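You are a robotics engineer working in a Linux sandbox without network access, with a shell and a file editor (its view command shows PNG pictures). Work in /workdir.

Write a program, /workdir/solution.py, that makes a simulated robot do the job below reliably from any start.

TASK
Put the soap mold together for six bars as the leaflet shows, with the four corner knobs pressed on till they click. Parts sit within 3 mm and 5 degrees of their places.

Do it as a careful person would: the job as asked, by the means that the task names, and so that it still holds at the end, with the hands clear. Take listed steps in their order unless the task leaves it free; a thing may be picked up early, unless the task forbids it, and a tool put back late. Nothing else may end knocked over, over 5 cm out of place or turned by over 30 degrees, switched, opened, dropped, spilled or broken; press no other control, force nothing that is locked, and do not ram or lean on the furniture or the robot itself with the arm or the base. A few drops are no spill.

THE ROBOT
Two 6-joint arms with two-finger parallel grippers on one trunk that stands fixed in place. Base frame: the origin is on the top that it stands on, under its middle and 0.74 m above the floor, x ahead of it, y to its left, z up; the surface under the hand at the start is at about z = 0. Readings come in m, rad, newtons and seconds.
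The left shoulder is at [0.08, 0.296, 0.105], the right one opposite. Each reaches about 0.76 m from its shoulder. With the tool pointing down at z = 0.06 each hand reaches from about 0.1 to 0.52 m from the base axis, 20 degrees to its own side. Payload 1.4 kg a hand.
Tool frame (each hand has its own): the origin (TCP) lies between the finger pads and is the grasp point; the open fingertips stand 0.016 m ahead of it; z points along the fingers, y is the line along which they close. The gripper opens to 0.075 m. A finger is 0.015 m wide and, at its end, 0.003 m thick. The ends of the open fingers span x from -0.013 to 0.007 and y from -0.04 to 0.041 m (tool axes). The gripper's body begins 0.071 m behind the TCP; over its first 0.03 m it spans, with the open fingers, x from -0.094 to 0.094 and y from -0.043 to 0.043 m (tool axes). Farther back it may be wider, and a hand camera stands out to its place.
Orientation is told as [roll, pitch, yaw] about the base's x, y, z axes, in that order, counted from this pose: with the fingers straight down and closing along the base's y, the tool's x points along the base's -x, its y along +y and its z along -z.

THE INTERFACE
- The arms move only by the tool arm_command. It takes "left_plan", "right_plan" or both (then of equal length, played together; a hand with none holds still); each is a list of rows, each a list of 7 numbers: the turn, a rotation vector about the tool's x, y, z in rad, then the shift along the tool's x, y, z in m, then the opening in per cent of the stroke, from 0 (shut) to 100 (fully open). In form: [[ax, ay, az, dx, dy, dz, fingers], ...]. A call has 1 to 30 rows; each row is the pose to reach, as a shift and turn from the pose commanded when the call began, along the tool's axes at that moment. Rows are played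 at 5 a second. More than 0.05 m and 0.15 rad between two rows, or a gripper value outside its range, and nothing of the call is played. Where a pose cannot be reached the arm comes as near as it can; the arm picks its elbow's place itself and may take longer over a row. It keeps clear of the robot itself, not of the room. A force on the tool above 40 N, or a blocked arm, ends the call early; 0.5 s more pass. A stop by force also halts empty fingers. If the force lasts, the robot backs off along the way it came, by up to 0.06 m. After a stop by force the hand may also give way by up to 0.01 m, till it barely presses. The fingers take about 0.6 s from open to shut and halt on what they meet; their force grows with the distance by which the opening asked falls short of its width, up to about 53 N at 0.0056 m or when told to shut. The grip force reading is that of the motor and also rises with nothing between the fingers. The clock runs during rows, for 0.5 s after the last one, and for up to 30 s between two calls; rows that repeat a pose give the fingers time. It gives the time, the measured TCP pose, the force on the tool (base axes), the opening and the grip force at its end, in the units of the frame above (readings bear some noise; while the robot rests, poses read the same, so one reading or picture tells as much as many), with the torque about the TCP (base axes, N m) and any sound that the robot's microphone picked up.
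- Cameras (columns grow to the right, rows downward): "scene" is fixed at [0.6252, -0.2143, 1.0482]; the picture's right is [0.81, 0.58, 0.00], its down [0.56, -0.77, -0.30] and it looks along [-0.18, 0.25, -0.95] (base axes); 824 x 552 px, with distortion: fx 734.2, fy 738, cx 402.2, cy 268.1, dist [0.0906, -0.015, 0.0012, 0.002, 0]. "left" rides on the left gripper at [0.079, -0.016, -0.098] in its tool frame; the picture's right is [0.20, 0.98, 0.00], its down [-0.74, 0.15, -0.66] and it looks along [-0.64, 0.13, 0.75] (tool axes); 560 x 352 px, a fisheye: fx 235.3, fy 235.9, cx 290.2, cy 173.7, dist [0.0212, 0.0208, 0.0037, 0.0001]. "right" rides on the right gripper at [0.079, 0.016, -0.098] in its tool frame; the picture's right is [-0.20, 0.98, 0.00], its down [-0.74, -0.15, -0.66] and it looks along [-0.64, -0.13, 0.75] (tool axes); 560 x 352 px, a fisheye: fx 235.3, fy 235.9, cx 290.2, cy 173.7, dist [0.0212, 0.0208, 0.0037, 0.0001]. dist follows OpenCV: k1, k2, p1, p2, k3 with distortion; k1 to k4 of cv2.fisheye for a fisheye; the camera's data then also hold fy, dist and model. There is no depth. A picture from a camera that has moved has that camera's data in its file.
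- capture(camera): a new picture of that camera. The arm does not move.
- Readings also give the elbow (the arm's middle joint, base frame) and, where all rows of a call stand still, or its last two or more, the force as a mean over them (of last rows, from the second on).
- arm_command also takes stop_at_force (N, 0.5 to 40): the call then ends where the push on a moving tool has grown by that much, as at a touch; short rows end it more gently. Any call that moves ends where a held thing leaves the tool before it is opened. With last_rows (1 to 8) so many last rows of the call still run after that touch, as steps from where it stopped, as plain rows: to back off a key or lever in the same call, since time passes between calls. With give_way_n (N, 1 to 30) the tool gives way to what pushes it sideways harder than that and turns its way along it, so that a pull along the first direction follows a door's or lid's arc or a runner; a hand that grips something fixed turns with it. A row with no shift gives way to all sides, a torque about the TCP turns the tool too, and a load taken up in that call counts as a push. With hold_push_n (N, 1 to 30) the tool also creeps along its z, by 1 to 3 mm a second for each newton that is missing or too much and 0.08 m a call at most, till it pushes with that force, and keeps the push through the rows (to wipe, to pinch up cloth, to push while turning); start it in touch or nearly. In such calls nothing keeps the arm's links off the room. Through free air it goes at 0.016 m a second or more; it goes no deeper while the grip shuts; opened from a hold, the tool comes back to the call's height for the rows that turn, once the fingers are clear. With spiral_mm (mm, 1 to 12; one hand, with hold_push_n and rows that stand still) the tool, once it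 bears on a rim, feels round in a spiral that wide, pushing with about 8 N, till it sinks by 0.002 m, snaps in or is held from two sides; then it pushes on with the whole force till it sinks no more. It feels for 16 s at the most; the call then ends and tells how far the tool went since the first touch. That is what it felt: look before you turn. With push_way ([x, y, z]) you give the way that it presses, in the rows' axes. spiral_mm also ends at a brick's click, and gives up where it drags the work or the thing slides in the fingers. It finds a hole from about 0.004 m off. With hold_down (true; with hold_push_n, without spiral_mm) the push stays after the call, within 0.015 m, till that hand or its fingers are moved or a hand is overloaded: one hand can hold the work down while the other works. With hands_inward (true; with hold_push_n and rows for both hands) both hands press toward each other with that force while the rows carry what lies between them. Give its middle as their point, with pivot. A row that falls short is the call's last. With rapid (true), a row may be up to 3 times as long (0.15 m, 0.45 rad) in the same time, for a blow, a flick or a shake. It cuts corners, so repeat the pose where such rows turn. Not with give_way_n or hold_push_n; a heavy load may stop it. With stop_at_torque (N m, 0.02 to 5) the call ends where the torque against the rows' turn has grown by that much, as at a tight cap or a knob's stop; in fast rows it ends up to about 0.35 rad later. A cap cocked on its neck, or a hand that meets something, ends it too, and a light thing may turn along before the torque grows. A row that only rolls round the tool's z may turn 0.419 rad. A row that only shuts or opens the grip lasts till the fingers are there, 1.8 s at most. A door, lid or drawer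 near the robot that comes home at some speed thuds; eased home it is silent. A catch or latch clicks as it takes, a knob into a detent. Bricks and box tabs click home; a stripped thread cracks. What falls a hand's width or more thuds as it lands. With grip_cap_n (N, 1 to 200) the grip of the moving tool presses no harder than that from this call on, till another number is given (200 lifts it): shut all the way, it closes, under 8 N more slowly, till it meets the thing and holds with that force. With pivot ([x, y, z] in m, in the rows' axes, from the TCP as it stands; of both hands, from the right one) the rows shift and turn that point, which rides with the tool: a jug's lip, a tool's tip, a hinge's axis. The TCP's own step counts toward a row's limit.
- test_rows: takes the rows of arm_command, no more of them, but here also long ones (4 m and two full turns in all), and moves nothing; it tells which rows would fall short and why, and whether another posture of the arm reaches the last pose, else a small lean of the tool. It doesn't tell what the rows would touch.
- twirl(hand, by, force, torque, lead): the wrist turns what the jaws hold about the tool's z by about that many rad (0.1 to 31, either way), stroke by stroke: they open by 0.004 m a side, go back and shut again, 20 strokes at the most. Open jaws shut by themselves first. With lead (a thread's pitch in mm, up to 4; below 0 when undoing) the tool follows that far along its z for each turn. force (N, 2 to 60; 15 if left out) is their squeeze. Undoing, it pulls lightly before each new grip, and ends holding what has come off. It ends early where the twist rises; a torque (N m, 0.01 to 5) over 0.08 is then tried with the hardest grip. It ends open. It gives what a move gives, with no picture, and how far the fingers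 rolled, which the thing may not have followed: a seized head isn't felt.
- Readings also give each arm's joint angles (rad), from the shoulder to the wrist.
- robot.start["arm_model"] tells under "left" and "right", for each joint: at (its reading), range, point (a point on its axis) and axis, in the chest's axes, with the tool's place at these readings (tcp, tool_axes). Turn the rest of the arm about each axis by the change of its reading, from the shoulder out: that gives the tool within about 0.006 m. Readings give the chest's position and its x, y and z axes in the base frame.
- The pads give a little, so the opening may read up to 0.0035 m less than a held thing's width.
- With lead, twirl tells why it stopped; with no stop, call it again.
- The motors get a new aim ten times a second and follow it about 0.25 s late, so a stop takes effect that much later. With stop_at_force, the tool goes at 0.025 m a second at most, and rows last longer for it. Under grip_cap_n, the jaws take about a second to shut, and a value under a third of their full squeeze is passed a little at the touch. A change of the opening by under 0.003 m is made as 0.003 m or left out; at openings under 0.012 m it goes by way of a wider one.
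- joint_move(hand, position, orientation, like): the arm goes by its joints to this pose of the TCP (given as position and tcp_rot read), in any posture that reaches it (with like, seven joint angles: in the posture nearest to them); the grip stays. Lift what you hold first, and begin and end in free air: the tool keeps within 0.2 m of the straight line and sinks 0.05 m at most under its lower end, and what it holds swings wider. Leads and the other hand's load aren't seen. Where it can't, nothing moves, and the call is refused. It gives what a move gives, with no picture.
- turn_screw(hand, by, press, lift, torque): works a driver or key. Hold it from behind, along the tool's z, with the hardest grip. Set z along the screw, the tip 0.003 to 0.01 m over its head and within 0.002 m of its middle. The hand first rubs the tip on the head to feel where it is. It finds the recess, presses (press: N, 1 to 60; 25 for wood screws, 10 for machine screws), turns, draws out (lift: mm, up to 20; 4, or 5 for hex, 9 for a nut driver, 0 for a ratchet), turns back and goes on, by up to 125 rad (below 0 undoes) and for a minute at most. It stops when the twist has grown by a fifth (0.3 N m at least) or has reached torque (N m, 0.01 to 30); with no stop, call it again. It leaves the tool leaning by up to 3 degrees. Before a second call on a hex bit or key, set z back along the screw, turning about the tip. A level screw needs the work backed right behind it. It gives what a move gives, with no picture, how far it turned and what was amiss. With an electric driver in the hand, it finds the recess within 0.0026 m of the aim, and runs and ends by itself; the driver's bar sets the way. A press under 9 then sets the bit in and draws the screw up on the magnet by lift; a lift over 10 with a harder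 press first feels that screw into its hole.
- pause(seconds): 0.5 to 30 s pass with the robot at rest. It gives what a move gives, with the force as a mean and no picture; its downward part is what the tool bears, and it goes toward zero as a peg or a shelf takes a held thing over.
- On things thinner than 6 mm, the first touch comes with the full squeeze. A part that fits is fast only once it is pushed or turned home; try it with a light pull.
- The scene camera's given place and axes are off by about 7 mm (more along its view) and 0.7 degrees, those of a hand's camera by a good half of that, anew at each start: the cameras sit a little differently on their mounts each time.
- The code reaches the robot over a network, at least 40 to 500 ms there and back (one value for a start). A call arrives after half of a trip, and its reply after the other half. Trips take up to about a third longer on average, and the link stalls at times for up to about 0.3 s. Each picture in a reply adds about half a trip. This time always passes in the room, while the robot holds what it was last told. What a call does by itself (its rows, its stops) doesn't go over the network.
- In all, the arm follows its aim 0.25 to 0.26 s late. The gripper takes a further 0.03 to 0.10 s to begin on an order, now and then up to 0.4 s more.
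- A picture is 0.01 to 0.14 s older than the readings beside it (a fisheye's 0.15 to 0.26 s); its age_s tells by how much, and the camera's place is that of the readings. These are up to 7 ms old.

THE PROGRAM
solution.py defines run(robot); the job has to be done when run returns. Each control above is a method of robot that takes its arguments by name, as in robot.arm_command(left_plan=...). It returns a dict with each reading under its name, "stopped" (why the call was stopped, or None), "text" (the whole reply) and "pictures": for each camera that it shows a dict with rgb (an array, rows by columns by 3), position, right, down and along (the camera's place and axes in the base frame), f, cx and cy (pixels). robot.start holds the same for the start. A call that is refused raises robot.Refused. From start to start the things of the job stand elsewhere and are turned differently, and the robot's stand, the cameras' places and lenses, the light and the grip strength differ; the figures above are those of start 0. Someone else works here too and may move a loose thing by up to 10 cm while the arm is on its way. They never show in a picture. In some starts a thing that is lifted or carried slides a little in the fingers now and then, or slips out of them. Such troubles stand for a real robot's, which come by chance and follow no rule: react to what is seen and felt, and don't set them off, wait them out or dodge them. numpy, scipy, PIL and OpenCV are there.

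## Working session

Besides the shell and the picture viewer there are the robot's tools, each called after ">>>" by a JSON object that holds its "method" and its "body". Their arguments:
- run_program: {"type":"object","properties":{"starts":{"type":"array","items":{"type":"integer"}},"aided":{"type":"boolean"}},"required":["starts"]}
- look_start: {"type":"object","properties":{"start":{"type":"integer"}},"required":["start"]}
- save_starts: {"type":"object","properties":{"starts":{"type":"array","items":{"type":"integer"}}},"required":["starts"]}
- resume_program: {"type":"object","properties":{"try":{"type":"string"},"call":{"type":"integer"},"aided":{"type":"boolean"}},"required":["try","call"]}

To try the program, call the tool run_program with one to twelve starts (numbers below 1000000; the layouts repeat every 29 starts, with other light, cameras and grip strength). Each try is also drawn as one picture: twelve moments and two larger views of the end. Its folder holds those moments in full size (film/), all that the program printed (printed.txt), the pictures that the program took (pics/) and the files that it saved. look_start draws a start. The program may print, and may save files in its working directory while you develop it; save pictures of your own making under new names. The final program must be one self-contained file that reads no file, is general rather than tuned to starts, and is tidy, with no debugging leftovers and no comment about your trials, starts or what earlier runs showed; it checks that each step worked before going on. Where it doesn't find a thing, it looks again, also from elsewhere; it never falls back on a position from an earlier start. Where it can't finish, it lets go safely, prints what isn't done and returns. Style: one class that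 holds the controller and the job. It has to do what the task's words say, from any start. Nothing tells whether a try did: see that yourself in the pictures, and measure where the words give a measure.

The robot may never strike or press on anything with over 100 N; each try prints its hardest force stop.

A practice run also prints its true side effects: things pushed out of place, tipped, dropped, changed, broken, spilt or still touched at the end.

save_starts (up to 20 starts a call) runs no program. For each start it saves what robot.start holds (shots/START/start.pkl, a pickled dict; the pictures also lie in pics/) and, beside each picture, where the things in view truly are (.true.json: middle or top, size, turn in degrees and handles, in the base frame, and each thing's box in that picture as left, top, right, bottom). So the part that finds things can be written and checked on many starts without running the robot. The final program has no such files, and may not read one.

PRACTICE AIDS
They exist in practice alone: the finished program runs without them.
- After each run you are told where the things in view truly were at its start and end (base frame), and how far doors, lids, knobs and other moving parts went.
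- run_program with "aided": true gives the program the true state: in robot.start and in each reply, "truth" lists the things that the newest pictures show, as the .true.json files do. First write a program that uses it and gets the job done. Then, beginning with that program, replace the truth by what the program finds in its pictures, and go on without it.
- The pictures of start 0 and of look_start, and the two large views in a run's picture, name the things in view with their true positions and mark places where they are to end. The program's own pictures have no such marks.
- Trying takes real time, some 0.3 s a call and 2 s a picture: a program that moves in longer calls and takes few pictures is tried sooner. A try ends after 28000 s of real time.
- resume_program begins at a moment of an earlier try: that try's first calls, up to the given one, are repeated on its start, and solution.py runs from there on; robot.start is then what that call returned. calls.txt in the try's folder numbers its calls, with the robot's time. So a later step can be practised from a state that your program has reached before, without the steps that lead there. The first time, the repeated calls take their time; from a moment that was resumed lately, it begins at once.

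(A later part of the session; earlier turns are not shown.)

```bash
cd /workdir; cat src/b_see.py
```

```text
# ---------------------------------------------------------------- the robot and its job

OPEN = 0.075
CELL = 0.005
FLAT = (0.05, 0.05)


class MoldAssembler:
    """Sees, moves and does the job. Frames are named: the hands, their cameras and the things."""

    def __init__(self, robot):
        self.robot, self.reading = robot, robot.start
        self.random = np.random.default_rng(0)
        self.state, self.cov, self.frames = np.zeros(0), np.zeros((0, 0)), {}
        self.joints, self.offsets, self.plays, self.seen_from = {}, {}, {}, {}
        self.command, self.opening, self.trim, self.homes, self.adrift = {}, {}, {}, {}, set()
        self.barred, self.mirages, self.heard = {hand: [] for hand in SIDE}, [], ''
        self.board_home, self.unchecked, self.tows, self.setbacks = None, None, 0, 0
        shots = robot.start['pictures']
        self.add('scene', None, camera_pose(shots['scene']), spread(0.6, (6, 6, 12)))
        for hand in SIDE:
            self.joints[hand] = self.seen_from[hand] = joints_for(hand, self.read_pose(hand))
            self.offsets[hand], self.plays[hand] = self.allot(np.full(6, 2.2 * DEG)), self.allot(PLAY)
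            self.add(hand, None, EYE, TOOL_PLAY)
            self.add(hand + ' camera', hand, inv(self.read_pose(hand)) @ camera_pose(shots[hand]),
                     spread(0.4, (2.5, 2.5, 4)))

    # ------------------------------------------------------------ what is known

    def allot(self, sigmas):
        """Adds unknowns to the filter and returns where they are."""
        start = len(self.state)
        self.state = np.r_[self.state, 0 * sigmas]
        self.cov = np.pad(self.cov, (0, len(sigmas)))
        self.cov[start:, start:] = np.diag(sigmas ** 2)
        return slice(start, len(self.state))

    def add(self, name, parent, pose, sigmas, shape=None):
        """Puts a frame at a pose in its parent, forgetting where it was."""
        if name not in self.frames:
            self.frames[name] = Data(slot=self.allot(sigmas), shape=shape)
        frame = self.frames[name]
        frame.parent, frame.rest, frame.shape = parent, pose, shape or frame.shape
        self.state[frame.slot] = self.cov[frame.slot] = self.cov[:, frame.slot] = 0
        self.doubt(name, sigmas)

    def doubt(self, name, sigmas, axes=EYE):
        """Makes a frame's pose less sure: about its own axes, and along them or some others that are given in it."""
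        slot, root = self.frames[name].slot, np.diag(sigmas)
        root[3:] = axes[:3, :3] @ root[3:]
        self.cov[slot, slot] += root @ root.T

    def fade(self, slot, sigmas, keep):
        """Lets an error that comes and goes be forgotten in part."""
        self.state[slot] *= keep
        self.cov[slot] *= keep
        self.cov[:, slot] *= keep
        self.cov[slot, slot] += np.diag(sigmas ** 2) * (1 - keep ** 2)

    def bias(self, hand):
        return self.state[self.offsets[hand]] + self.state[self.plays[hand]]

    def pose(self, name, within=None):
        return self.locate(name)[0] if within is None else inv(self.locate(within)[0]) @ self.locate(name)[0]

    def locate(self, name):
        """A frame's true pose, and the twist about the origin that each unknown gives it."""
        if name is None:
            return EYE, np.zeros((6, len(self.state)))
        frame = self.frames[name]
        pose, twists = self.locate(frame.parent)
        if name in SIDE:
            links = arm_frames(name, self.joints[name] + self.bias(name))
            pose, axes = links[6], links[range(6), :3, AXES]
            twists[:, self.offsets[name]] = twists[:, self.plays[name]] = np.c_[axes, np.cross(links[:6, :3, 3], axes)].T
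        pose = pose @ frame.rest @ from_vector(self.state[frame.slot])
        own = twists[:, frame.slot]
        own[:3, :3] = own[3:, 3:] = pose[:3, :3]
        own[3:, :3] = np.cross(pose[:3, 3], pose[:3, :3].T).T
        return pose, twists

    def things(self):
        return [name for name, frame in self.frames.items() if frame.shape and len(frame.shape.boxes)]

    def on(self, parent):
        return [name for name in self.things() if self.frames[name].parent == parent]

    def read_pose(self, hand):
        pose = shift(*self.reading[hand + '_position'])
        pose[:3, :3] = Rotation.from_euler('xyz', self.reading[hand + '_tcp_rot']).as_matrix()
        return pose @ DOWN

    def gap(self, hand):
        return self.reading[hand + '_finger_gap']

    # ------------------------------------------------------------ matching pictures

    def snap(self, camera):
        if camera in SIDE:
            keep = np.exp(-0.03 - norm(self.joints[camera] - self.seen_from[camera]) / 0.5)
            self.fade(self.plays[camera], PLAY, keep)
            self.fade(self.frames[camera].slot, TOOL_PLAY, keep)
            self.seen_from[camera] = self.joints[camera]
        shot = self.robot.capture(camera=camera)['pictures'][camera]
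        return develop(camera + ' camera' if camera in SIDE else camera, shot)

    def concealed(self, camera, points, owner=None):
        """Which points the things or the arms hide from a camera."""
        eye = self.pose(camera)[None, :3, 3]
        gone = np.zeros(len(points), bool)
        covers = [(name, self.frames[name].shape.boxes, 0.2 * MM) for name in self.things()
                  if name != owner or self.frames[name].shape.kind == 'solid']
        for hand in SIDE:
            if self.frames[camera].parent == hand:
                covers.append((hand, gripper_boxes(self.gap(hand) + 2 * MM), -1.5 * MM))
                continue
            middles, radii = arm_balls(hand, self.joints[hand] + self.bias(hand), self.gap(hand))
            rays, ends = points - eye, middles - eye
            share = np.clip(rays @ ends.T / (rays ** 2).sum(1)[:, None], 0, 1)
            gone |= (norm(share[..., None] * rays[:, None] - ends, axis=2) < radii + 8 * MM).any(1)
        for name, boxes, skin in covers:
            back = inv(self.pose(name))
            gone[~gone] = hidden(carry(back, points[~gone]), carry(back, eye)[0], boxes, skin)
        return gone

    def outline(self, picture, name):
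        """Edge points of a thing that should show in the picture, some pixels apart, with their steps."""
        shape, view = self.frames[name].shape, self.pose(name, picture.camera)
        points, steps = knob_outline(inv(view)[:3, 3]) if shape is KNOB else (shape.points, shape.steps)
        pixels = project(picture, carry(view, points))
        pitch = norm(project(picture, carry(view, points + steps)) - pixels, axis=1)
        keep = in_view(picture, pixels) & (np.arange(len(points)) * 0.618034 % 1 < pitch / (1.5 if shape is KNOB else 4))
        if len(shape.boxes):
            keep[keep] = ~self.concealed(picture.camera, carry(self.pose(name), points[keep]), name)
        return points[keep], steps[keep]

    def imaged(self, picture, name, points, steps):
        """Where edge points fall in the picture, their normals there, and how the unknowns move them in space."""
        (pose, twists), (camera, camera_twists) = self.locate(name), self.locate(picture.camera)
        view = inv(camera) @ pose
        seen = carry(view, points)
        pixels = project(picture, seen)
        normals = (project(picture, carry(view, points + 0.1 * steps)) - pixels)[:, ::-1] * [-1, 1]
        twists = twists - camera_twists
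        turns = camera[:3, :3].T @ twists[:3]
        moves = camera[:3, :3].T @ (twists[3:] + np.cross(twists[:3].T, camera[:3, 3]).T)
        return Data(seen=seen, pixels=pixels, normals=normals / (norm(normals, axis=1)[:, None] + 1e-12),
                    twists=np.r_[turns, moves])

    def guesses(self, picture, names):
        """States that lay the outlines near edges, evolved from all that the present doubt allows."""
        values, vectors = np.linalg.eigh(self.cov)
        root = vectors * np.sqrt(np.maximum(values, 0))
        seen, normals, motion = [], [], []
        for name in names:
            points, steps = self.outline(picture, name)
            some = self.random.permutation(len(points))[:max(60, 360 // len(names))]
            edge = self.imaged(picture, name, points[some], steps[some])
            twists = (edge.twists @ root).T
            seen.append(edge.seen)
            normals.append(edge.normals)
            motion.append(np.cross(twists[:, None, :3], edge.seen) + twists[:, None, 3:])
        seen, normals, motion = np.concatenate(seen), np.concatenate(normals), np.concatenate(motion, 1)
        if len(seen) < 20:
            return []
        swing = (motion / norm(seen, axis=1)[:, None]).reshape(len(root), -1) * picture.lens['f'] / np.sqrt(len(seen))
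        squares, basis = np.linalg.eigh(swing @ swing.T)
        if squares.max() < 1.5 ** 2:
            return []
        basis, sizes = basis[:, squares > 0.25], np.sqrt(squares[squares > 0.25])
        motion = np.float32(basis.T @ motion.reshape(len(root), -1))
        sector = np.int32(np.round(np.arctan2(normals[:, 1], normals[:, 0]) * 8 / np.pi)) % 8
        crowd = 1.3 * self.random.standard_normal((1500, len(sizes)))
        for level in np.round(np.linspace(np.clip(np.log(sizes.max() / 3.75) / np.log(1.5), 0, 4), 0, 3)):
            odds = edge_odds(picture, 1.5 ** (level + 1))
            for _ in range(4):
                pixels = project(picture, np.float32(seen) + (np.float32(crowd) @ motion).reshape(len(crowd), -1, 3))
                column, row = np.moveaxis(np.int32(np.clip(pixels + 0.5, 0, picture.size - 1)), -1, 0)
                support = np.float32(odds[sector, row, column]) * in_view(picture, pixels)
                merit = 120 * support.mean(1) - (crowd ** 2).sum(1) / 2
                best = crowd[np.argsort(-merit)[:90]]
                a, b, c = best[self.random.integers(len(best), size=(3, 400))]
                crowd = np.r_[best, a + 0.5 * (b - c)]
        distinct = []
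        for one in best:
            if all(norm((one - other) * sizes) > 3 for other in distinct):
                distinct.append(one)
        return [self.state + root @ basis @ one for one in distinct[:3]]

    def refine(self, picture, names, start):
        """Pulls the outlines onto the picture's edges from a state. Leaves the filter as it was."""
        prior, self.state = self.state, start
        unit = np.eye(len(prior))
        for turn, reach in enumerate((4, 3, 3, 2, 2, 2)):
            if turn in (0, 3):
                outlines = {name: self.outline(picture, name) for name in names}
            fit = Data(information={}, quality={}, counts={}, score=0)
            pull = 0 * prior
            for name, (points, steps) in outlines.items():
                fit.counts[name], fit.quality[name] = len(points), 0
                if len(points) < 8:
                    continue
                edge = self.imaged(picture, name, points, steps)
                miss, clear = nearest_edges(picture, edge.pixels, edge.normals, reach)
                slopes = np.stack([((project(picture, edge.seen + step) - edge.pixels) * edge.normals).sum(1) / 1e-5
                                   for step in 1e-5 * np.eye(3)], 1)
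                slopes = np.c_[np.cross(edge.seen, slopes), slopes]
                weighted = slopes.T * clear / (1 + (miss / (0.35 * reach)) ** 2) / (0.5 * reach) ** 2
                fit.information[name] = edge.twists.T @ (weighted @ slopes) @ edge.twists
                pull += edge.twists.T @ (weighted @ miss)
                hits = np.sqrt(clear) * np.exp(-miss ** 2 / 1.6)
                fit.quality[name] = hits.mean()
                fit.score += 0.5 * (hits - 0.35).sum()
            information = sum(fit.information.values(), 0 * unit)
            gain = np.linalg.solve(information @ self.cov + unit, pull + information @ (self.state - prior))
            self.state = prior + self.cov @ gain
        fit.state, self.state = self.state, prior
        fit.score -= gain @ self.cov @ gain / 2
        return fit

    def match(self, picture, names):
        starts = [self.state] + self.guesses(picture, names)
        return max((self.refine(picture, names, start) for start in starts), key=lambda fit: fit.score)

    def learn(self, picture, names, fit=None):
        """Matches things in a picture, learns from those that fit and returns their names."""
        fit = fit or self.match(picture, names)
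        good = [name for name in names if fit.quality[name] > GOOD_FIT]
        if good and any(name not in good for name in fit.information):
            fit = self.refine(picture, good, fit.state)
        if good:
            information = sum(fit.information.values(), 0 * self.cov)
            cov = np.linalg.solve(self.cov @ information + np.eye(len(self.state)), self.cov)
            self.state, self.cov = fit.state, (cov + cov.T) / 2
        return good

    # ------------------------------------------------------------ searching the table

    def overhead(self, picture, cell=CELL):
        """Returns the table's grid and a function that lays a colour cue, as seen at some height, onto it."""
        grid = np.stack(np.meshgrid(np.arange(-0.1, 1.1, cell), np.arange(-0.5, 0.8, cell), indexing='ij'), -1)
        view = inv(self.pose(picture.camera))

        def lay(image, height):
            pixels = project(picture, carry(view, np.dstack([grid, np.full(grid.shape[:2], height)])))
            return sample(image, pixels), in_view(picture, pixels)

        colours, seen = lay(picture.smooth, 0)
        colours = colours[seen & (abs(grid - [0.45, 0]) < [0.35, 0.3]).all(2)]
        tint = colours[:, 0] / (colours[:, 2] + 1)
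        cues = colour_cues(picture.smooth, np.median(colours[tint < np.percentile(tint, 60)], 0))
        return grid, lambda cue, height: np.multiply(*lay(np.float32(cues[cue]), height))

    def candidates(self, picture, name, near=None):
        """The likeliest poses of a flat-standing thing, by its colours."""
        grid, lay = self.overhead(picture)
        layers = {key: lay(*key) for key in {patch[:2] for patch in PATTERNS[name]}}
        span = np.arange(-50, 51) * CELL
        best, best_yaw = np.full(grid.shape[:2], -9.), np.zeros(grid.shape[:2])
        for yaw in np.arange(0, 180 if name == 'base' else 360, 5) * DEG:
            u, v = np.add.outer(span * np.cos(yaw), span * np.sin(yaw)), np.add.outer(-span * np.sin(yaw), span * np.cos(yaw))
            kernels = dict.fromkeys(layers, 0)
            for cue, height, x, y, half_x, half_y, weight in PATTERNS[name]:
                patch = (abs(u - x) < half_x) & (abs(v - y) < half_y)
                kernels[cue, height] += weight * patch / patch.sum()
            votes = sum(cv2.filter2D(layers[key], -1, np.float32(kernels[key]), borderType=cv2.BORDER_CONSTANT)
                        for key in layers)
            if name == 'leaflet':
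                towards = self.pose(picture.camera)[:2, 3] - grid
                votes[towards @ [np.sin(yaw), -np.cos(yaw)] < 0.5 * norm(towards, axis=2)] = -9
            best, best_yaw = np.maximum(best, votes), np.where(votes > best, yaw, best_yaw)
        if near is not None:
            best[norm(grid - near, axis=2) > 0.2] = -9
        poses = []
        for _ in range(6 if name == 'leaflet' else 3):
            cell = np.unravel_index(best.argmax(), best.shape)
            poses.append(planar(*grid[cell], best_yaw[cell]))
            best[norm(grid - grid[cell], axis=2) < 0.03] = -9
        return poses

    def find(self, picture, name):
        """Searches the scene picture for the base, a board or the leaflet. Tells whether it is there."""
        before = self.pose(name) if name in self.frames else None
        poses = self.candidates(picture, name, None if before is None else before[:2, 3])
        loose = spread(FLAT + (4,), (30, 25, 0.2) if name == 'leaflet' else (6, 6, 0.2))
        if before is None:
            self.add(name, None, EYE, loose, SHAPES[name])
            for index, (kind, stand) in enumerate(STANDS.get(name, ())):
                self.add(f'{kind} {index}', name, stand, IN_CLIPS, PLATES[kind])
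        elif name != 'leaflet':
            period = np.pi if name == 'base' else np.pi / 2
            poses = [planar(*pose[:2, 3], yaw_of(before) + wrap(yaw_of(pose) - yaw_of(before), period))
                     for pose in poses]
        if before is None and name in STANDS:
            poses = [pose @ spin(Z, turn) for pose in poses for turn in (0, np.pi)]
        names, trials = self.family(name), []
        for pose in poses + ([] if before is None else [before]):
            self.add(name, None, pose, loose)
            trials.append((self.match(picture, names).score, pose))
        self.add(name, None, max(trials, key=lambda trial: trial[0])[1], loose)
        if name in self.learn(picture, names):
            return True
        if before is not None:
            self.add(name, None, before, loose)
        return False

    def dark_spots(self, picture):
        """Where the scene picture shows spots of a knob's size that are darker than all around, the likeliest first."""
        cell, height = 2 * MM, 0.016
        grid, lay = self.overhead(picture, cell)
        dark, votes = lay('dark', height), 0
        for angle in np.arange(16) * np.pi / 8:
            steps = np.outer([6 * MM, 10 * MM, 13 * MM, 22 * MM], [np.cos(angle), np.sin(angle)]) / cell
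            *inside, outside = (np.roll(dark, step, (0, 1)) for step in np.int32(steps.round()))
            votes = votes + np.clip((np.max(inside, 0) + np.mean(inside, 0)) / 2 - outside, -0.2, 0.3) / 4.8
        votes = cv2.blur(votes, (3, 3)) - cv2.blur(lay('green', height) + lay('wood', height) ** 4 / 2, (9, 9))
        peaks = (votes == cv2.dilate(votes, np.ones((15, 15)))) & (votes > 0.6)
        places = np.c_[grid[peaks], np.full(peaks.sum(), height)]
        strayed = distance_to(SHAPES['short board'].boxes[:1], carry(inv(self.pose('short board')), places))
        places = places[np.argsort(np.clip(strayed - 0.03, 0, 0.4) / 2 - votes[peaks])]
        return places[~self.concealed('scene', places) & (self.room_at(places) > 0)]

    def spot_knobs(self, picture):
        """Notes, roughly, where the loose knobs are."""
        names = [name for name in KNOBS if name not in self.frames or self.frames[name].parent is None]
        for name in self.waiting('knob'):
            if name in names:
                self.frames[name].shape = None
        places = []
        for place in self.dark_spots(picture):
            if all(norm((place - other)[:2]) > 0.02 for other in places + self.mirages):
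                places.append(place)
        for name, place in zip(names, places):
            self.add(name, None, shift(*place), spread(0, 4), KNOB)

    def knob_rests(self, place):
        """How a knob may lie on the scene camera's ray to a place: flat, on its side or leaning on a board's edge."""
        eye, rests = self.pose('scene')[:3, 3], []
        board = min((self.pose(name) for name in STANDS), key=lambda pose: norm(pose[:3, 3] - place))
        local = carry(inv(board), place[None])[0, :2]
        beyond = abs(local) - SHAPES['short board'].boxes[0, 1, :2]
        for floor, possible in ((0, beyond.max() > 0), (BOARD_TOP, beyond.max() < 0.012)):
            if possible:
                rests += [(floor, 0, 0, (0.3, 0.3))] + [(floor, yaw, 88 * DEG, (8, 2)) for yaw in HEADINGS[:12:2]]
        for axis in (X, Y):
            if -0.008 < beyond[axis] < 0.025 and beyond.max() < 0.025:
                outward = yaw_of(board) + axis * np.pi / 2 + np.pi * (local[axis] < 0)
                rests.append((0, outward, 32 * DEG, (4, 5)))
        for floor, yaw, tilt, doubt in rests:
            middle = eye + (place - eye) * (floor + knob_height(tilt) - eye[Z]) / (place - eye)[Z]
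            yield shift(*middle) @ spin(Z, yaw) @ spin(Y, tilt), spread(doubt + (0,), 0)

    def hole_shows(self, picture, name):
        """Whether the face of a knob that is turned to the camera has the hole in its middle."""
        view = self.pose(name, picture.camera)
        radii, angles = np.meshgrid(np.array([1, 2, 3, 8, 10, 12]) * MM, HEADINGS)
        face = np.sign(inv(view)[Z, 3]) * KNOB_HALF
        points = np.dstack([radii * np.cos(angles), radii * np.sin(angles), 0 * radii + face])
        light = sample(picture.smooth, project(picture, carry(view, points))).mean(2)
        log('     face', round(np.percentile(light[:, :3], 30) / np.median(light[:, 3:]), 2), np.median(light[:, 3:]), (inv(view)[:3, 3] / norm(view[:3, 3])).round(2))
        return np.percentile(light[:, :3], 30) < 0.75 * np.median(light[:, 3:])

    def make_out(self, picture, name):
        """Finds how a loose knob lies from a hand's picture. Tells whether there is one."""
        def suppose(pose, sigmas):
            self.add(name, None, pose, sigmas)
            self.doubt(name, spread(0, (4, 4, 0.5)), inv(pose))

        trials, place = [], self.pose(name)[:3, 3]
        for rest in self.knob_rests(place):
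            suppose(*rest)
            trials.append((self.match(picture, [name]).score, rest))
        log('     rests', ' '.join(f'{np.arccos(rest[0][2, 2]) / DEG:.0f}/{rest[0][2, 3] / MM:.0f}:{score:.0f}' for score, rest in trials))
        suppose(*max(trials, key=lambda trial: trial[0])[1])
        if self.learn(picture, [name]):
            return True
        self.mirages.append(place)
        return False
```

```bash
cd /workdir; cat src/c_move.py
```

```text
    def family(self, name):
        return [name] + [part for part in self.on(name) if self.frames[part].shape is not KNOB]

    def in_sight(self, picture, groups):
        return [name for group in groups for name in self.family(group) if len(self.outline(picture, name)[0]) >= 25]

    def check_grip(self, picture, name):
        """Finds how a held part sits in the fingers: as it did, or after a small or a large slide."""
        cov, trials = self.cov, []
        for sigmas, handicap in ((IN_HAND, 0), (SLIPPED, 4), (SLID, 5)):
            self.cov = cov.copy()
            self.doubt(name, sigmas)
            fit = self.match(picture, [name])
            trials.append((fit.score - handicap, self.cov, fit))
        if max(trial[0] for trial in trials) > trials[0][0]: log('     slip', [round(trial[0], 1) for trial in trials], (max(trials, key=lambda trial: trial[0])[2].state[self.frames[name].slot] / spread(1, 1)).round(1))
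        _, self.cov, fit = max(trials, key=lambda trial: trial[0])
        if not self.learn(picture, [name], fit):
            raise RuntimeError(f'the {name} is not in the fingers as expected')

    def look(self, hand, target, wide=False):
        """Takes a picture with a hand's camera and matches what the hand holds, a thing and its neighbours."""
        def named(groups):
            return list(dict.fromkeys([target] + self.in_sight(picture, groups)))

        picture, group = self.snap(hand), self.frames[target].parent or target
        for name in self.on(hand):
            self.check_grip(picture, name)
        names = named([group, 'base', *STANDS] if wide else [group])
        for name in names:
            self.doubt(name, CREEP)
        fit = self.match(picture, names)
        if fit.quality[target] < GOOD_FIT:
            self.doubt(group, spread(FLAT + (4,), (12, 12, 0)))
            self.doubt(target, 2 * IN_CLIPS)
            self.fade(self.plays[hand], 2 * PLAY, 0.5)
            names = named([group, 'base', *STANDS])
            fit = self.match(picture, names)
        if fit.quality[target] < GOOD_FIT:
            raise RuntimeError(f'the {target} is not where it was expected')
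        self.learn(picture, names, fit)
        return picture

    def survey(self):
        """Parks both arms and finds the things again in the scene picture."""
        for hand in SIDE:
            self.park(hand)
        picture = self.snap('scene')
        for name in SHAPES:
            self.refind(picture, name)
        self.spot_knobs(picture)

    def refind(self, picture, name):
        if name in self.frames:
            self.doubt(name, spread(FLAT + (1,), (3, 3, 0)))
            for part in self.on(name) if name in STANDS else ():
                self.doubt(part, spread((1.5, 0, 0.3), (4, 0.5, 0)))
            fit = self.match(picture, self.family(name))
            if fit.quality[name] > 0.65:
                self.learn(picture, self.family(name), fit)
                return
        if not self.find(picture, name):
            raise RuntimeError(f'the {name} cannot be found')

    # ------------------------------------------------------------ keeping clear

    def ease(self, hand, poses):
        """How far an arm is from its limits, and from postures that it was not let into, at some true tool poses."""
        joints = joints_for(hand, poses) - self.bias(hand)
        return np.min([slack(joints)] + [2 * abs(joints - barred).max(-1) - 0.4 for barred in self.barred[hand]], 0)

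    def room_at(self, points, ignore=()):
        """Distance from points to the nearest thing or foot of the robot, as far as it is under 10 cm."""
        room = np.min([distance_to_rod(points, foot, foot + [0, 0, 0.05]) for foot in FEET], 0) - 0.055
        for name in self.things():
            if name not in ignore:
                boxes, local = self.frames[name].shape.boxes, carry(inv(self.pose(name)), points)
                gaps = distance_to(np.array([[boxes[:, 0].min(0), boxes[:, 1].max(0)]]), local)
                gaps[gaps < 0.1] = distance_to(boxes, local[gaps < 0.1])
                room = np.minimum(room, gaps)
        return room

    def room_left(self, points):
        """Distance from points to the table, the shelf over it and the wall that the leaflet stands at."""
        room = np.minimum(points[..., Z], SHELF - points[..., Z])
        if 'leaflet' in self.frames:
            leaflet = self.pose('leaflet')
            room = np.minimum(room, 0.085 - (points - leaflet[:3, 3]) @ leaflet[:3, Y].round())
        return room

    def leeway(self, hand, readings, gap):
        """How far an arm is from where the robot would stop it, for its own body or the parked other arm."""
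        middles, radii = arm_balls(hand, readings, gap)
        others, other_radii = arm_balls(OTHER[hand], self.homes[OTHER[hand]], OPEN)
        room = (norm(middles[..., None, :] - others, axis=-1) - other_radii).min(-1) - 0.043
        for start, end, radius in BODY:
            room[..., :-2] = np.minimum(room, distance_to_rod(middles, start, end) - radius)[..., :-2]
        return (room - radii).min(-1)

    def clearance(self, hand, joints, gap=None, ignore=()):
        """How far an arm and its load are from everything else at each of some true joint angles."""
        gap = self.gap(hand) if gap is None else gap
        middles, radii = arm_balls(hand, joints, gap)
        tool = arm_frames(hand, joints)[..., 6, :, :]
        for name in set(self.on(hand)) - set(ignore):
            boxes = self.frames[name].shape.boxes
            (x0, y0, z0), (x1, y1, z1) = boxes[:, 0].min(0), boxes[:, 1].max(0)
            hull = np.array(list(product(np.linspace(x0, x1, 9), (y0, y1), (z0, z1))))
            middles = np.concatenate([middles, carry(tool @ self.pose(name, hand), hull)], -2)
            radii = np.r_[radii, np.zeros(len(hull))]
        room = np.minimum(self.room_at(middles, [*ignore, *self.on(hand)]), self.room_left(middles))
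        return np.minimum((room - radii).min(-1), self.leeway(hand, joints - self.bias(hand), gap))

    def route(self, hand, start, end):
        """A way through joint space that keeps clear, directly or over ever bolder random via points."""
        def dense(corners):
            legs = [np.linspace(a, b, int(abs((b - a) * [2, 2, 1.5, 1, 1, 1]).max() / 0.06) + 2)
                    for a, b in zip(corners, corners[1:])]
            return np.concatenate([legs[0]] + [leg[1:] for leg in legs[1:]])

        def is_clear(way, margin):
            places = arm_frames(hand, way)[:, 6, :3, 3]
            from_ends = norm(places[:, None] - places[[0, -1]], axis=2)
            needed = np.minimum(margin, (at_ends - 2 * MM + 0.1 * from_ends).min(1))
            return slack(way - self.bias(hand)).min() > least_slack and (self.clearance(hand, way) > needed).all()

        def lifted(joints, bold):
            pose = arm_frames(hand, joints)[6]
            inward = (root_of(hand) - pose[:3, 3]) * [1, 1, 0] * self.random.uniform(0, 0.3)
            pose = shift(*inward + [0, 0, self.random.uniform(0.01, 0.04 + 0.15 * bold)]) @ pose
            return joints_for(hand, pose) + np.eye(6)[0] * self.random.normal(0, 0.5 * bold)

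        ends = np.array([start, end])
        at_ends, least_slack = self.clearance(hand, ends), min(0.05, slack(ends - self.bias(hand)).min() - 0.01)
        for bold in np.linspace(0, 1, 600):
            vias = [lifted(start, bold), lifted(end, bold)]
            vias.insert(1, np.mean(vias, 0) + bold * self.random.normal([0, -0.3, 0, 0, 0, 0], 0.3))
            way = dense([start] + [via for via in vias if bold and self.random.random() < 0.6] + [end])
            margin = 0.025 - 0.015 * bold
            if is_clear(np.r_[way[:-1:5], way[-1:]], margin) and is_clear(way, margin):
                return way
        raise RuntimeError(f'the {hand} arm finds no clear way')

    # ------------------------------------------------------------ moving

    def note(self, reply):
        self.reading = reply
        self.heard += ' '.join(line for line in reply['text'].splitlines() if line.startswith('heard'))
        self.joints = {hand: joints_for(hand, self.read_pose(hand)) for hand in SIDE}

    def send(self, hand, poses, **options):
        """Commands tool poses, one a row, in the robot's own uncorrected terms."""
        for first in range(0, len(poses), 30):
            part = poses[first:first + 30]
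            rows = np.c_[to_vector(inv(self.command[hand]) @ part), np.full(len(part), self.opening[hand])]
            self.note(self.robot.arm_command(**{hand + '_plan': rows.tolist()}, **options))
            self.command[hand] = part[-1]
            if 'would meet' in self.reading['text']:
                self.barred[hand].append(joints_for(hand, poses[-1]))
            if self.reading['stopped'] or any(words in self.reading['text'] for words in ('would meet', 'out of reach')):
                self.command[hand], self.trim[hand] = self.read_pose(hand), np.zeros(6)
                self.adrift.add(hand)
                raise RuntimeError(f"the {hand} arm was stopped: {self.reading['stopped'] or 'it cannot go there'}")

    def synchronise(self, hand):
        """In free air, makes the commanded pose a known one, with the elbow well bent the usual way."""
        joints = self.joints[hand] + max(0.8 - self.joints[hand][2], 0) * np.array([0, -0.6, 1, -0.5, 0, 0])
        joints = np.clip(joints, LOWEST + 0.02, HIGHEST - 0.02)
        pose, (q1, q2, q3, q4, q5, q6), side = arm_frames(hand, joints)[6], joints.tolist(), -SIDE[hand]
        self.note(self.robot.joint_move(
            hand=hand, position=pose[:3, 3].tolist(), like=[side * q1, q2, 0, q3, q4, side * q5 + np.pi / 2, side * q6],
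            orientation=Rotation.from_matrix((pose @ DOWN)[:3, :3]).as_euler('xyz').tolist()))
        self.command[hand] = pose
        self.adrift.discard(hand)

    def aim(self, hand, poses):
        """The joint readings at which the tool truly has these poses."""
        return joints_for(hand, poses @ inv(from_vector(self.state[self.frames[hand].slot]))) - self.bias(hand)

    def follow(self, hand, joints, step=0.03, rest=1):
        """Commands a way of joint readings in rows of about the given length, then rests for some rows."""
        poses = np.r_[self.command[hand][None], arm_frames(hand, np.clip(joints, LOWEST, HIGHEST))[:, 6]]
        rows = []
        for start, end in zip(poses, poses[1:]):
            move = to_vector(inv(start) @ end)
            count = int(max(norm(move[:3]) / 4, norm(move[3:])) / step) + 1
            rows.extend(between(start, end, np.arange(1, count + 1) / count))
        self.send(hand, np.array(rows + rows[-1:] * rest))

    def travel_to_joints(self, hand, end):
        if hand in self.adrift:
            self.synchronise(hand)
        way = self.route(hand, self.joints[hand] + self.bias(hand), end)
        self.trim[hand] = np.zeros(6)
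        self.follow(hand, np.r_[way[2:-1:2], way[-1:]] - self.bias(hand), rest=2)

    def travel(self, hand, goal):
        """Brings a tool to a true pose by a clear way, with the other arm out of the way."""
        self.park(OTHER[hand])
        end = self.aim(hand, goal) + self.bias(hand)
        if self.ease(hand, goal) < 0 or self.clearance(hand, end, self.opening[hand] * OPEN / 100) < -2 * MM:
            raise RuntimeError(f'the {hand} hand cannot reach its goal')
        self.travel_to_joints(hand, end)
        if norm((self.pose(hand) - goal)[:3, 3]) > 0.02:
            self.adrift.add(hand)
            raise RuntimeError(f'the {hand} hand has not arrived')

    def park(self, hand):
        if abs(self.joints[hand] - self.homes[hand]).max() > 0.1:
            self.travel_to_joints(hand, self.homes[hand] + self.bias(hand))

    def glide(self, hand, goal, step=0.008):
        """Moves a tool straight to a true pose."""
        self.follow(hand, self.aim(hand, goal[None]) + self.trim[hand], step)

    def steer(self, hand, goal):
        """Glides to a true pose and learns what the joints' friction takes away. Returns the distance left."""
        self.glide(hand, goal)
        self.trim[hand] = np.clip(self.trim[hand] + 0.8 * (self.aim(hand, goal) - self.joints[hand]), -0.02, 0.02)
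        return norm((self.pose(hand) - goal)[:3, 3])

    def relax(self, hand):
        """Commands the pose that the hand has, so that it stops pushing."""
        self.trim[hand] = np.zeros(6)
        self.follow(hand, self.joints[hand][None], 0.008)

    def rise(self, hand, height, step=0.012):
        """Moves a tool straight up, and back towards the shoulder as far as its reach demands."""
        pose = self.pose(hand)
        inward = (root_of(hand) - pose[:3, 3]) * [1, 1, 0]
        goals = shift(*(np.outer(np.linspace(0, 0.2, 21), inward) + [0, 0, height]).T) @ pose
        self.glide(hand, goals[np.argmax(self.ease(hand, goals) > min(0.05, self.ease(hand, pose)))], step)

    def set_gap(self, hand, gap):
        self.opening[hand] = 100 * gap / OPEN
        self.send(hand, np.tile(self.command[hand], (4, 1, 1)))

    def prepare(self):
        """Calibrates the hand cameras by the open fingers and folds both arms up, away from the table."""
        for hand in SIDE:
            self.opening[hand], self.trim[hand] = 100, np.zeros(6)
            self.homes[hand] = np.array([self.joints[hand][0], -0.55, 1.4, 1.35, 0, 0])
            self.synchronise(hand)
            self.follow(hand, np.linspace(self.joints[hand], self.homes[hand], 10)[1:])
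            self.add(hand + ' fingers', hand, EYE, spread(0, 0.1), finger_shape(hand))
            self.learn(self.snap(hand), [hand + ' fingers'])
```

```bash
cd /workdir; sed -n 1,330p src/d_job.py
```

```text
    # ------------------------------------------------------------ planning

    def waiting(self, kind):
        """The parts of a kind that are not in the mold yet."""
        return [name for name in self.things() if name.startswith(kind) and self.frames[name].parent != 'base']

    def free_seats(self, kind):
        taken = [self.frames[name].rest[:3, 3] for name in self.on('base') if name.startswith(kind)]
        return [seat for seat in SEATS[kind] if all(norm(seat[:3, 3] - place) > 0.01 for place in taken)]

    def ranked(self, options):
        """Options, which begin with their merit, from the best on. After setbacks chance has a growing say."""
        whims = 0.03 * self.setbacks * self.random.random(len(options))
        return [options[index] for index in np.argsort(-whims - [option[0] for option in options])]

    def hover_ease(self, hand, tools, height=HOVER):
        return np.minimum(self.ease(hand, tools), self.ease(hand, shift(z=height) @ tools))

    def plate_ease(self, hand, kind, poses):
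        """How easily a hand holds a plate at, and hovering over, some poses: by pose, end and tilt."""
        return self.hover_ease(hand, poses[..., None, None, :, :] @ plate_grips(kind)) - 0.1 * abs(TILTS - 35 * DEG)

    def facing(self):
        """The long board's frame turned so that its x points to the nearer shoulder, and that side's hand."""
        board = self.pose('long board')
        hand = min(SIDE, key=lambda hand: norm(root_of(hand) - board[:3, 3]))
        return max(board @ HALF_TURNS, key=lambda pose: pose[:3, X] @ (root_of(hand) - pose[:3, 3])), hand

    def pull_needed(self):
        """The least shift and turn of the long board after which a hand takes its plates easily, and that hand."""
        def fetching(moves, steepest):
            return np.min([self.plate_ease(hand, part[:-2], moves @ self.pose(part))[..., TILTS < steepest].max((-1, -2))
                           for part in parts], 0)

        (board, hand), parts = self.facing(), self.on('long board')
        if not parts or fetching(EYE, 51 * DEG) > (COMFORT if self.board_home is None else 0.06):
            return EYE, hand
        length, heading, turn = mesh(np.arange(0.03, 0.22, 0.015), np.arange(-24, 25, 8) * DEG, np.arange(-5, 6) * 3 * DEG).T
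        moves = board @ planar(length * np.cos(heading), length * np.sin(heading), turn) @ inv(board)
        room = self.room_at(carry(moves @ board, rim_of('long board')), ['long board', *parts, *self.family('base')])
        merit = np.minimum(fetching(moves, 46 * DEG), 0.25) + 8 * np.minimum(room.min(1), 0.018)
        return moves[(merit - 0.5 * length - 0.01 * abs(heading) - 0.04 * abs(turn)).argmax()], hand

    def workability(self, bases, pull):
        """How easily the hardest of the remaining steps is done, for some poses of the base."""
        eases = []
        for kind in PLATES:
            parts = [(pull if self.frames[name].parent == 'long board' else EYE) @ self.pose(name)
                     for name in self.waiting(kind) if self.frames[name].parent in STANDS]
            fetch = {hand: self.plate_ease(hand, kind, np.array(parts)).max(1).min(0) if parts else 1 for hand in SIDE}
            eases += [np.max([np.minimum(self.plate_ease(hand, kind, bases @ seat), fetch[hand]) for hand in SIDE],
                             (0, 2, 3)) for seat in self.free_seats(kind)]
        for hand in SIDE:
            for part in set(self.on(hand)) - set(KNOBS):
                seats = np.concatenate([seat @ HALF_TURNS for seat in self.free_seats(part[:-2])])
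                eases.append(self.hover_ease(hand, bases[:, None] @ seats @ inv(self.pose(part, hand))).max(1))
        for seat in self.free_seats('knob'):
            tops = (bases @ seat)[:, :3, 3] + [0, 0, 0.03]
            eases.append(np.max([self.ease(hand, pinching(tops, heading_to(hand, tops), 25 * DEG)) for hand in SIDE], 0))
        return np.min(eases, 0)

    def base_room(self, bases):
        """How far the base is from other things and from the table's sides."""
        rim = carry(bases, rim_of('base'))
        return np.minimum(self.room_at(rim, ['base'] + self.on('base')), 0.355 - abs(rim[..., Y])).min(-1)

    def fetch_room(self, bases, pull):
        """How far the base is from where the long board is to go, and from the hand that takes its plates there."""
        rim = carry(inv(pull @ self.facing()[0]) @ bases, rim_of('base'))
        return distance_to(FETCH_ZONE, rim).min(-1) + (not self.on('long board'))

    def base_is_handy(self, pull):
        """Whether the base can stay where it is. The demands fall with each tow, and once the work has begun."""
        base = self.pose('base')[None]
        demand = 0.06 if self.on('base') else max(COMFORT - 0.03 * (self.tows + 1), 0.06)
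        return self.workability(base, pull)[0] > demand and self.fetch_room(base, pull)[0] > (pull is not EYE) * 0.015 - 0.01

    def handles(self):
        """Where the base can be towed by: a point on it, the tool's headings there and the width to grip."""
        walls = [self.frames[name].rest for name in self.on('base') if 'wall' in name]
        if walls:
            return [(wall[:3, 3] + [0, 0, 0.042], yaw_of(wall @ HALF_TURNS), 6 * MM) for wall in walls]
        return [((post - 2 * MM * np.sign(post)) * [1, 1, 0] + [0, 0, 0.057], HEADINGS[::6], 24 * MM) for post in POSTS]

    def plan_tow(self, pull):
        """The tow that brings the base nearest to a good place: hand, grip, its width, the way and its likely end."""
        base = self.pose('base')
        places = mesh(np.arange(0.24, 0.6, 0.02), np.arange(-0.26, 0.3, 0.02), np.arange(0, 180, 10) * DEG)
        places = places[piecewise(lambda some: self.fetch_room(planar(*some.T), pull), places) > 0.025]
        places = places[piecewise(lambda some: self.base_room(planar(*some.T)), places) > 0.025]
        merit = piecewise(lambda some: self.workability(planar(*some.T), pull), places)
        places = places[merit >= min(merit.max() - 0.03, COMFORT + 0.03)]
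        moves = mesh(np.arange(-0.3, 0.31, 0.025), np.arange(-0.3, 0.31, 0.025), (-1, 0, 1))
        moves = moves[(norm(moves[:, :2], axis=1) > 0.02) & (norm(moves[:, :2], axis=1) < 0.31)]

        def miss(ends):
            off = np.hypot(norm(ends[:, None, :2, 3] - places[:, :2], axis=2),
                           0.25 * wrap(yaw_of(ends)[:, None] - places[:, 2], np.pi))
            return np.sort(off, 1)[:, :6].mean(1)

        def crowding(point, moves):
            return sum(np.maximum(0.015 - self.base_room(towed(base, point, moves, swing)), 0).max(1)
                       for swing in (0.8, 1.15, 1.5))

        options = []
        for handle in self.handles():
            ways = towed(base, handle[0], moves)
            costs = piecewise(miss, ways[:, -1]) + 0.05 * norm(moves[:, :2], axis=1) + 0.01 * abs(moves[:, 2])
            some = np.argsort(costs)[:400]
            costs = costs[some] + 2 * piecewise(lambda few: crowding(handle[0], few), moves[some], 100)
            options += [(-cost, handle, way, twist) for cost, way, twist in zip(costs, ways[some], moves[some, 2])]
        for _, handle, way, twist in sorted(options, key=lambda option: -option[0]):
            about = shift(*handle[0])
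            leads = way @ about @ spin(Z, twist * np.minimum(np.arange(1, len(way) + 1) * 10, 22) * DEG) @ inv(about)
            hand, grip = self.tow_grip(handle, leads)
            if hand:
                return hand, grip, handle[2], leads, way[-1]
        raise RuntimeError('there is no way to bring the base within reach')

    def tow_grip(self, handle, way):
        """A free hand and a grip on a handle with which it can follow the base along a way."""
        base, (point, headings, width) = self.pose('base'), handle
        grips = shift(*point) @ pointing(*mesh(headings, np.arange(0, 51, 5) * DEG).T)
        poses = np.r_[(shift(z=0.05) @ base)[None], base[None], way[1::3], shift(z=0.03) @ way[-1:]]
        options = [(min(ease, 0.3) - 0.2 * grip[Z, X] ** 2, hand, grip) for hand in SIDE if not self.on(hand)
                   for ease, grip in zip(self.ease(hand, poses[:, None] @ grips).min(0), grips) if ease > 0.1]
        for _, hand, grip in self.ranked(options):
            joints = joints_for(hand, poses @ grip)
            if (self.clearance(hand, joints[:2], width + SPARE).min() > 0.006
                    and self.clearance(hand, joints, width, self.family('base')).min() > 0.015):
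                return hand, grip
        return None, None

    def plan_plate(self, kind):
        """The hand, the plate of a kind and the grip with which one gets into the mold most easily."""
        options, grips = [], plate_grips(kind)
        for hand, part, seat in product(SIDE, self.waiting(kind), self.free_seats(kind)):
            fetch = self.plate_ease(hand, kind, self.pose(part))
            place = self.plate_ease(hand, kind, self.pose('base') @ seat)
            for end, way, tilt in product(range(2), range(2), range(len(TILTS))):
                ease = min(fetch[end, tilt], place[way, tilt])
                if ease > 0:
                    options.append((min(ease, 0.3) - 0.15 * abs(TILTS[tilt] - 35 * DEG), hand, part, grips[end, tilt],
                                    self.pose('base') @ seat @ grips[way, tilt]))
        for _, hand, part, grip, last in self.ranked(options):
            tools = np.array([self.pose(part) @ grip, last])
            if self.clearance(hand, joints_for(hand, tools), 0.02, [part]).min() > 2 * MM:
                return hand, part, grip
        raise RuntimeError(f'no hand reaches both a {kind} and its place')

    def choose_seat(self, hand, part):
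        """The seat, turned the right way, into which the held part goes most easily, or None."""
        options = []
        for seat in self.free_seats(part[:-2]):
            for turned in seat @ (spin(Z, HEADINGS) if part in KNOBS else HALF_TURNS):
                tool = self.holding_at(hand, part, turned)
                joints, ease = joints_for(hand, tool), self.hover_ease(hand, tool, 0.04 if part in KNOBS else HOVER)
                room = self.clearance(hand, joints, max(self.gap(hand), 0.02), [part]) if ease > 0.01 else -1
                if room > 0:
                    options.append((ease + 20 * min(room, 0.004) - 0.1 * (part in KNOBS) * abs(joints[5]), turned))
        return self.ranked(options)[0][1] if options else None

    # ------------------------------------------------------------ making room to work

    def reach_for(self, hand, name, grip, gap, height):
        """Opens the fingers and brings them down to a grip on a thing, looking from above and from close by."""
        self.opening[hand] = 100 * gap / OPEN
        self.travel(hand, shift(z=height) @ self.pose(name) @ grip)
        self.look(hand, name, wide=True)
        self.steer(hand, shift(z=0.55 * height) @ self.pose(name) @ grip)
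        self.look(hand, name)
        self.steer(hand, shift(z=0.006) @ self.pose(name) @ grip)
        for _ in range(3):
            miss = self.steer(hand, self.pose(name) @ grip)
            if miss < 1.5 * MM:
                break
        log('     reach miss', ((self.pose(hand) - self.pose(name) @ grip)[:3, 3] / MM).round(1))
        if miss > (4 if name in KNOBS else 6) * MM:
            raise RuntimeError(f'the {hand} hand does not get at the {name}')

    def close_on(self, hand, name, width):
        self.set_gap(hand, 0)
        if not self.holds(hand, width):
            raise RuntimeError(f'the {hand} hand has not got hold of the {name}')

    def holds(self, hand, width):
        return max(width - 3.5 * MM, 1.5 * MM) < self.gap(hand) < width + 3 * MM

    def tow_base(self, pull):
        """Tows the base towards a place where the remaining steps are within easy reach."""
        hand, grip, width, way, end = self.plan_tow(pull)
        self.reach_for(hand, 'base', grip, width + SPARE, 0.05)
        self.close_on(hand, 'base', width)
        tools = shift(z=0.004) @ way @ grip
        move = (tools[-1] - tools[0])[:3, 3]
        log('   tow plan', end[:2, 3], round(yaw_of(end) / DEG), 'from', self.pose('base')[:2, 3], round(yaw_of(self.pose('base')) / DEG))
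        self.tows += 1
        self.follow(hand, self.aim(hand, np.r_[tools, shift(*move / norm(move) * 0.028) @ tools[-1:]]), 0.012, 3)
        self.relax(hand)
        self.set_gap(hand, width + SPARE)
        self.add('base', None, end, spread(FLAT + (8,), (15, 15, 0.2)))
        self.rise(hand, 0.05)

    def pull_board(self, hand, pull):
        """Draws the long board within reach by the near end of one of its plates."""
        options = []
        for part, turn, tilt in product(self.on('long board'), HALF_TURNS, np.arange(30, 58, 3) * DEG):
            grip = turn @ shift(0.014 - self.frames[part].shape.half, 0, 0.042) @ pointing(0, tilt)
            tool = self.pose(part) @ grip
            ease = min(self.ease(hand, tool), self.ease(hand, shift(z=0.035) @ tool) + 0.03, 0.15)
            options.append((ease - 0.2 * tilt, part, grip))
        _, part, grip = self.ranked(options)[0]
        self.board_home = self.pose('long board') if self.board_home is None else self.board_home
        self.take(hand, part, grip, 0.04, 0.035)
        try:
            self.drag(hand, part, pull @ self.pose('long board'))
            self.glide(hand, self.pose('long board') @ self.in_clips(part) @ inv(self.pose(part, hand)))
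            self.relax(hand)
            self.set_gap(hand, 0.03)
        finally:
            self.add(part, 'long board', self.in_clips(part), 2 * IN_CLIPS)
            self.add('long board', None, level(self.pose('long board')), spread(FLAT + (2,), (4, 4, 0.2)))
        self.rise(hand, 0.05)

    def in_clips(self, part):
        """The upright pose of a long plate on its board, as far along its clips as it has slid."""
        return shift(self.pose(part, 'long board')[X, 3]) @ STANDS['long board'][int(part[-1])][1]

    def drag(self, hand, part, goal):
        """Leans the held plate till it jams in its clips and draws the board to a goal with it, a stretch a look."""
        lean, lead = LEAN, np.zeros(3)
        log('   pull', goal[:2, 3], round(yaw_of(goal) / DEG), 'from', self.pose('long board')[:2, 3], round(yaw_of(self.pose('long board')) / DEG))
        for stretch in range(10):
            board, stand, start = level(self.pose('long board')), self.in_clips(part), self.pose(part)[:3, 3]
            left = norm(((goal - board) @ stand)[:2, 3])
            if left < 0.008 or abs(stand[X, 3]) > 0.035:
                return
            turn = np.clip(2 * wrap(yaw_of(goal) - yaw_of(board)), -8 * DEG, 8 * DEG)
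            step = ((goal - board) @ stand)[:3, 3] * min(1, 0.035 / left)
            leant = shift(*lead) @ board @ stand @ spin(Z, turn) @ spin(X, lean * np.sign(stand[Y, 3]))
            tools = shift(*np.outer([1] if stretch else [0, 1], step).T) @ leant @ inv(self.pose(part, hand))
            self.follow(hand, self.aim(hand, tools) + windup(hand, self.joints[hand], start, [0, 0, -3.5]), 0.008, 2)
            moved = (self.pose(part)[:3, 3] - start) * [1, 1, 0]
            self.add('long board', None, level(self.pose(part)) @ inv(level(stand)), spread((0.7, 0.3, 2), (8, 3, 0.5)))
            self.look(hand, 'long board')
            lead = np.clip(lead + 0.6 * (step - moved), -0.025, 0.025)
            now = self.pose(part, 'long board')
            log('     drag', round(lean / DEG, 1), (moved / MM).round(0), (lead / MM).round(0), (to_vector(inv(stand) @ now) / spread(1, 1)).round(1), 'x', round(now[X, 3] / MM), (to_vector(self.pose('long board')) / spread(1, 1)).round(1), self.reading[hand + '_force'])
            if now[Z, 3] > BOARD_TOP + 5 * MM:
                lean -= 1.5 * DEG
            elif abs(now[X, 3] - stand[X, 3]) > 6 * MM:
                lean += 2 * DEG

    def board_strayed(self):
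        if self.board_home is None:
            return False
        error = self.pose('long board') - self.board_home
        return bool(norm(error[:2, 3]) > 0.035 or norm(error[:2, X]) > 15 * DEG)

    def push_board(self):
        """Pushes the long board back to its place with the tips of the open fingers."""
        board = self.pose('long board')
        move = (self.board_home - board)[:3, 3] * [1, 1, 0]
        turn = max(HALF_TURNS, key=lambda turn: (board @ turn)[:3, X] @ move)
        options = []
        for hand, short, first, last in product(SIDE, (0, 0.008, 0.016, 0.024), PRESS_TILTS, TILTS[:5]):
            end = shift(*-short * move / norm(move)) @ self.board_home
            way = between(board, end, np.linspace(0, 1, 7)) @ turn @ shift(-0.115, 0, 4 * MM)
            way = np.r_[way[:1] @ shift(-0.018), way[1:], way[-1:] @ shift(0.004)]
            tools = way @ pointing(0, np.linspace(first, last, len(way))) @ shift(-4 * MM, 0, -16 * MM)
            room = self.clearance(hand, joints_for(hand, shift(z=0.003) @ tools), OPEN, ['long board']).min()
            ease = min(self.ease(hand, tools).min(), self.ease(hand, shift(z=0.04) @ tools[0]), 0.15)
            options.append((ease + 20 * min(room, 0.002) - 0.1 * (first + last) - 3 * short, hand, tools, end))
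        merit, hand, tools, end = self.ranked(options)[0]
        log('   push', move, round(merit, 2), hand, np.arccos(-tools[[0, -1], 2, 2]) / DEG, self.ease(hand, tools).min(), (end - self.board_home)[:2, 3])
        self.opening[hand] = 100
        self.travel(hand, shift(z=0.04) @ tools[0])
        self.look(hand, 'long board')
        tools = self.pose('long board') @ inv(board) @ tools
        self.steer(hand, shift(z=0.01) @ tools[0])
        self.steer(hand, tools[0])
        self.follow(hand, self.aim(hand, tools[1:]) + self.trim[hand], 0.012)
        self.glide(hand, shift(*-0.02 * move / norm(move)) @ self.pose(hand))
        self.add('long board', None, end, spread(FLAT + (4,), (15, 10, 0.2)))
        self.rise(hand, 0.05)

    # ------------------------------------------------------------ taking and placing

    def take(self, hand, part, grip, gap, height=0.055):
        """Grips a part; from then on it rides with the hand, squared up between the pads."""
        self.reach_for(hand, part, grip, gap, height)
        error = to_vector(self.pose(part, hand) @ grip)
        self.close_on(hand, part, self.frames[part].shape.thickness)
        self.add(part, hand, from_vector(error * [0, 1, 0, 1, 0, 1]) @ inv(grip), GRIPPED)

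    def holding_at(self, hand, part, pose):
        """The tool poses that put the held part at some poses on the base."""
        return self.pose('base') @ pose @ inv(self.pose(part, hand))

    def offset(self, part, seat):
        """How a part is turned and shifted against its seat."""
        return to_vector(inv(seat) @ self.pose(part, 'base'))

    def line_up(self, hand, part, seat, height):
        """Brings a held part down to a height over its seat in steps, each making up for what the last one missed."""
        for above, look in ((11, False), (7, True), (3.5, False), (0, False)):
            self.steer(hand, self.holding_at(hand, part, seat @ shift(z=height + above * MM)))
            if look:
                self.look(hand, 'base')
        log('   aligned', (self.offset(part, seat) / spread(1, 1)).round(1))

    def sway(self, hand, part, seat, size):
        """Rubs a held part about over its seat under a light, straight push."""
        height, rows = self.offset(part, seat)[5], np.arange(1, 31)[:, None]
        waves = np.sin(2 * np.pi * rows / [11, 9, 13, 15, 6.5, 4] + self.random.uniform(0, 6, 6))
        waves *= spread((0.3, 0.4, 0.4), (2, 2, 0.7)) * size * np.sqrt(abs(np.sin(np.pi * rows / len(rows))))
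        joints = self.aim(hand, self.holding_at(hand, part, seat @ shift(z=height) @ from_vector(waves)))
        self.follow(hand, joints + windup(hand, self.joints[hand], self.pose(part)[:3, 3], [0, 0, -2.5]))
        self.look(hand, 'base')

    def lower(self, hand, part, seat, low):
        """Lets a held part down towards its seat, swaying it ever wider where it hangs. Tells whether it got low."""
        stuck = 0
        while stuck < 4 and self.offset(part, seat)[5] > low + 0.7 * MM * stuck:
            height = self.offset(part, seat)[5]
            if stuck:
                self.sway(hand, part, seat, stuck + 0.3)
            else:
                self.glide(hand, self.holding_at(hand, part, seat @ shift(z=max(height - 0.01, low - 0.004))), 0.003)
```

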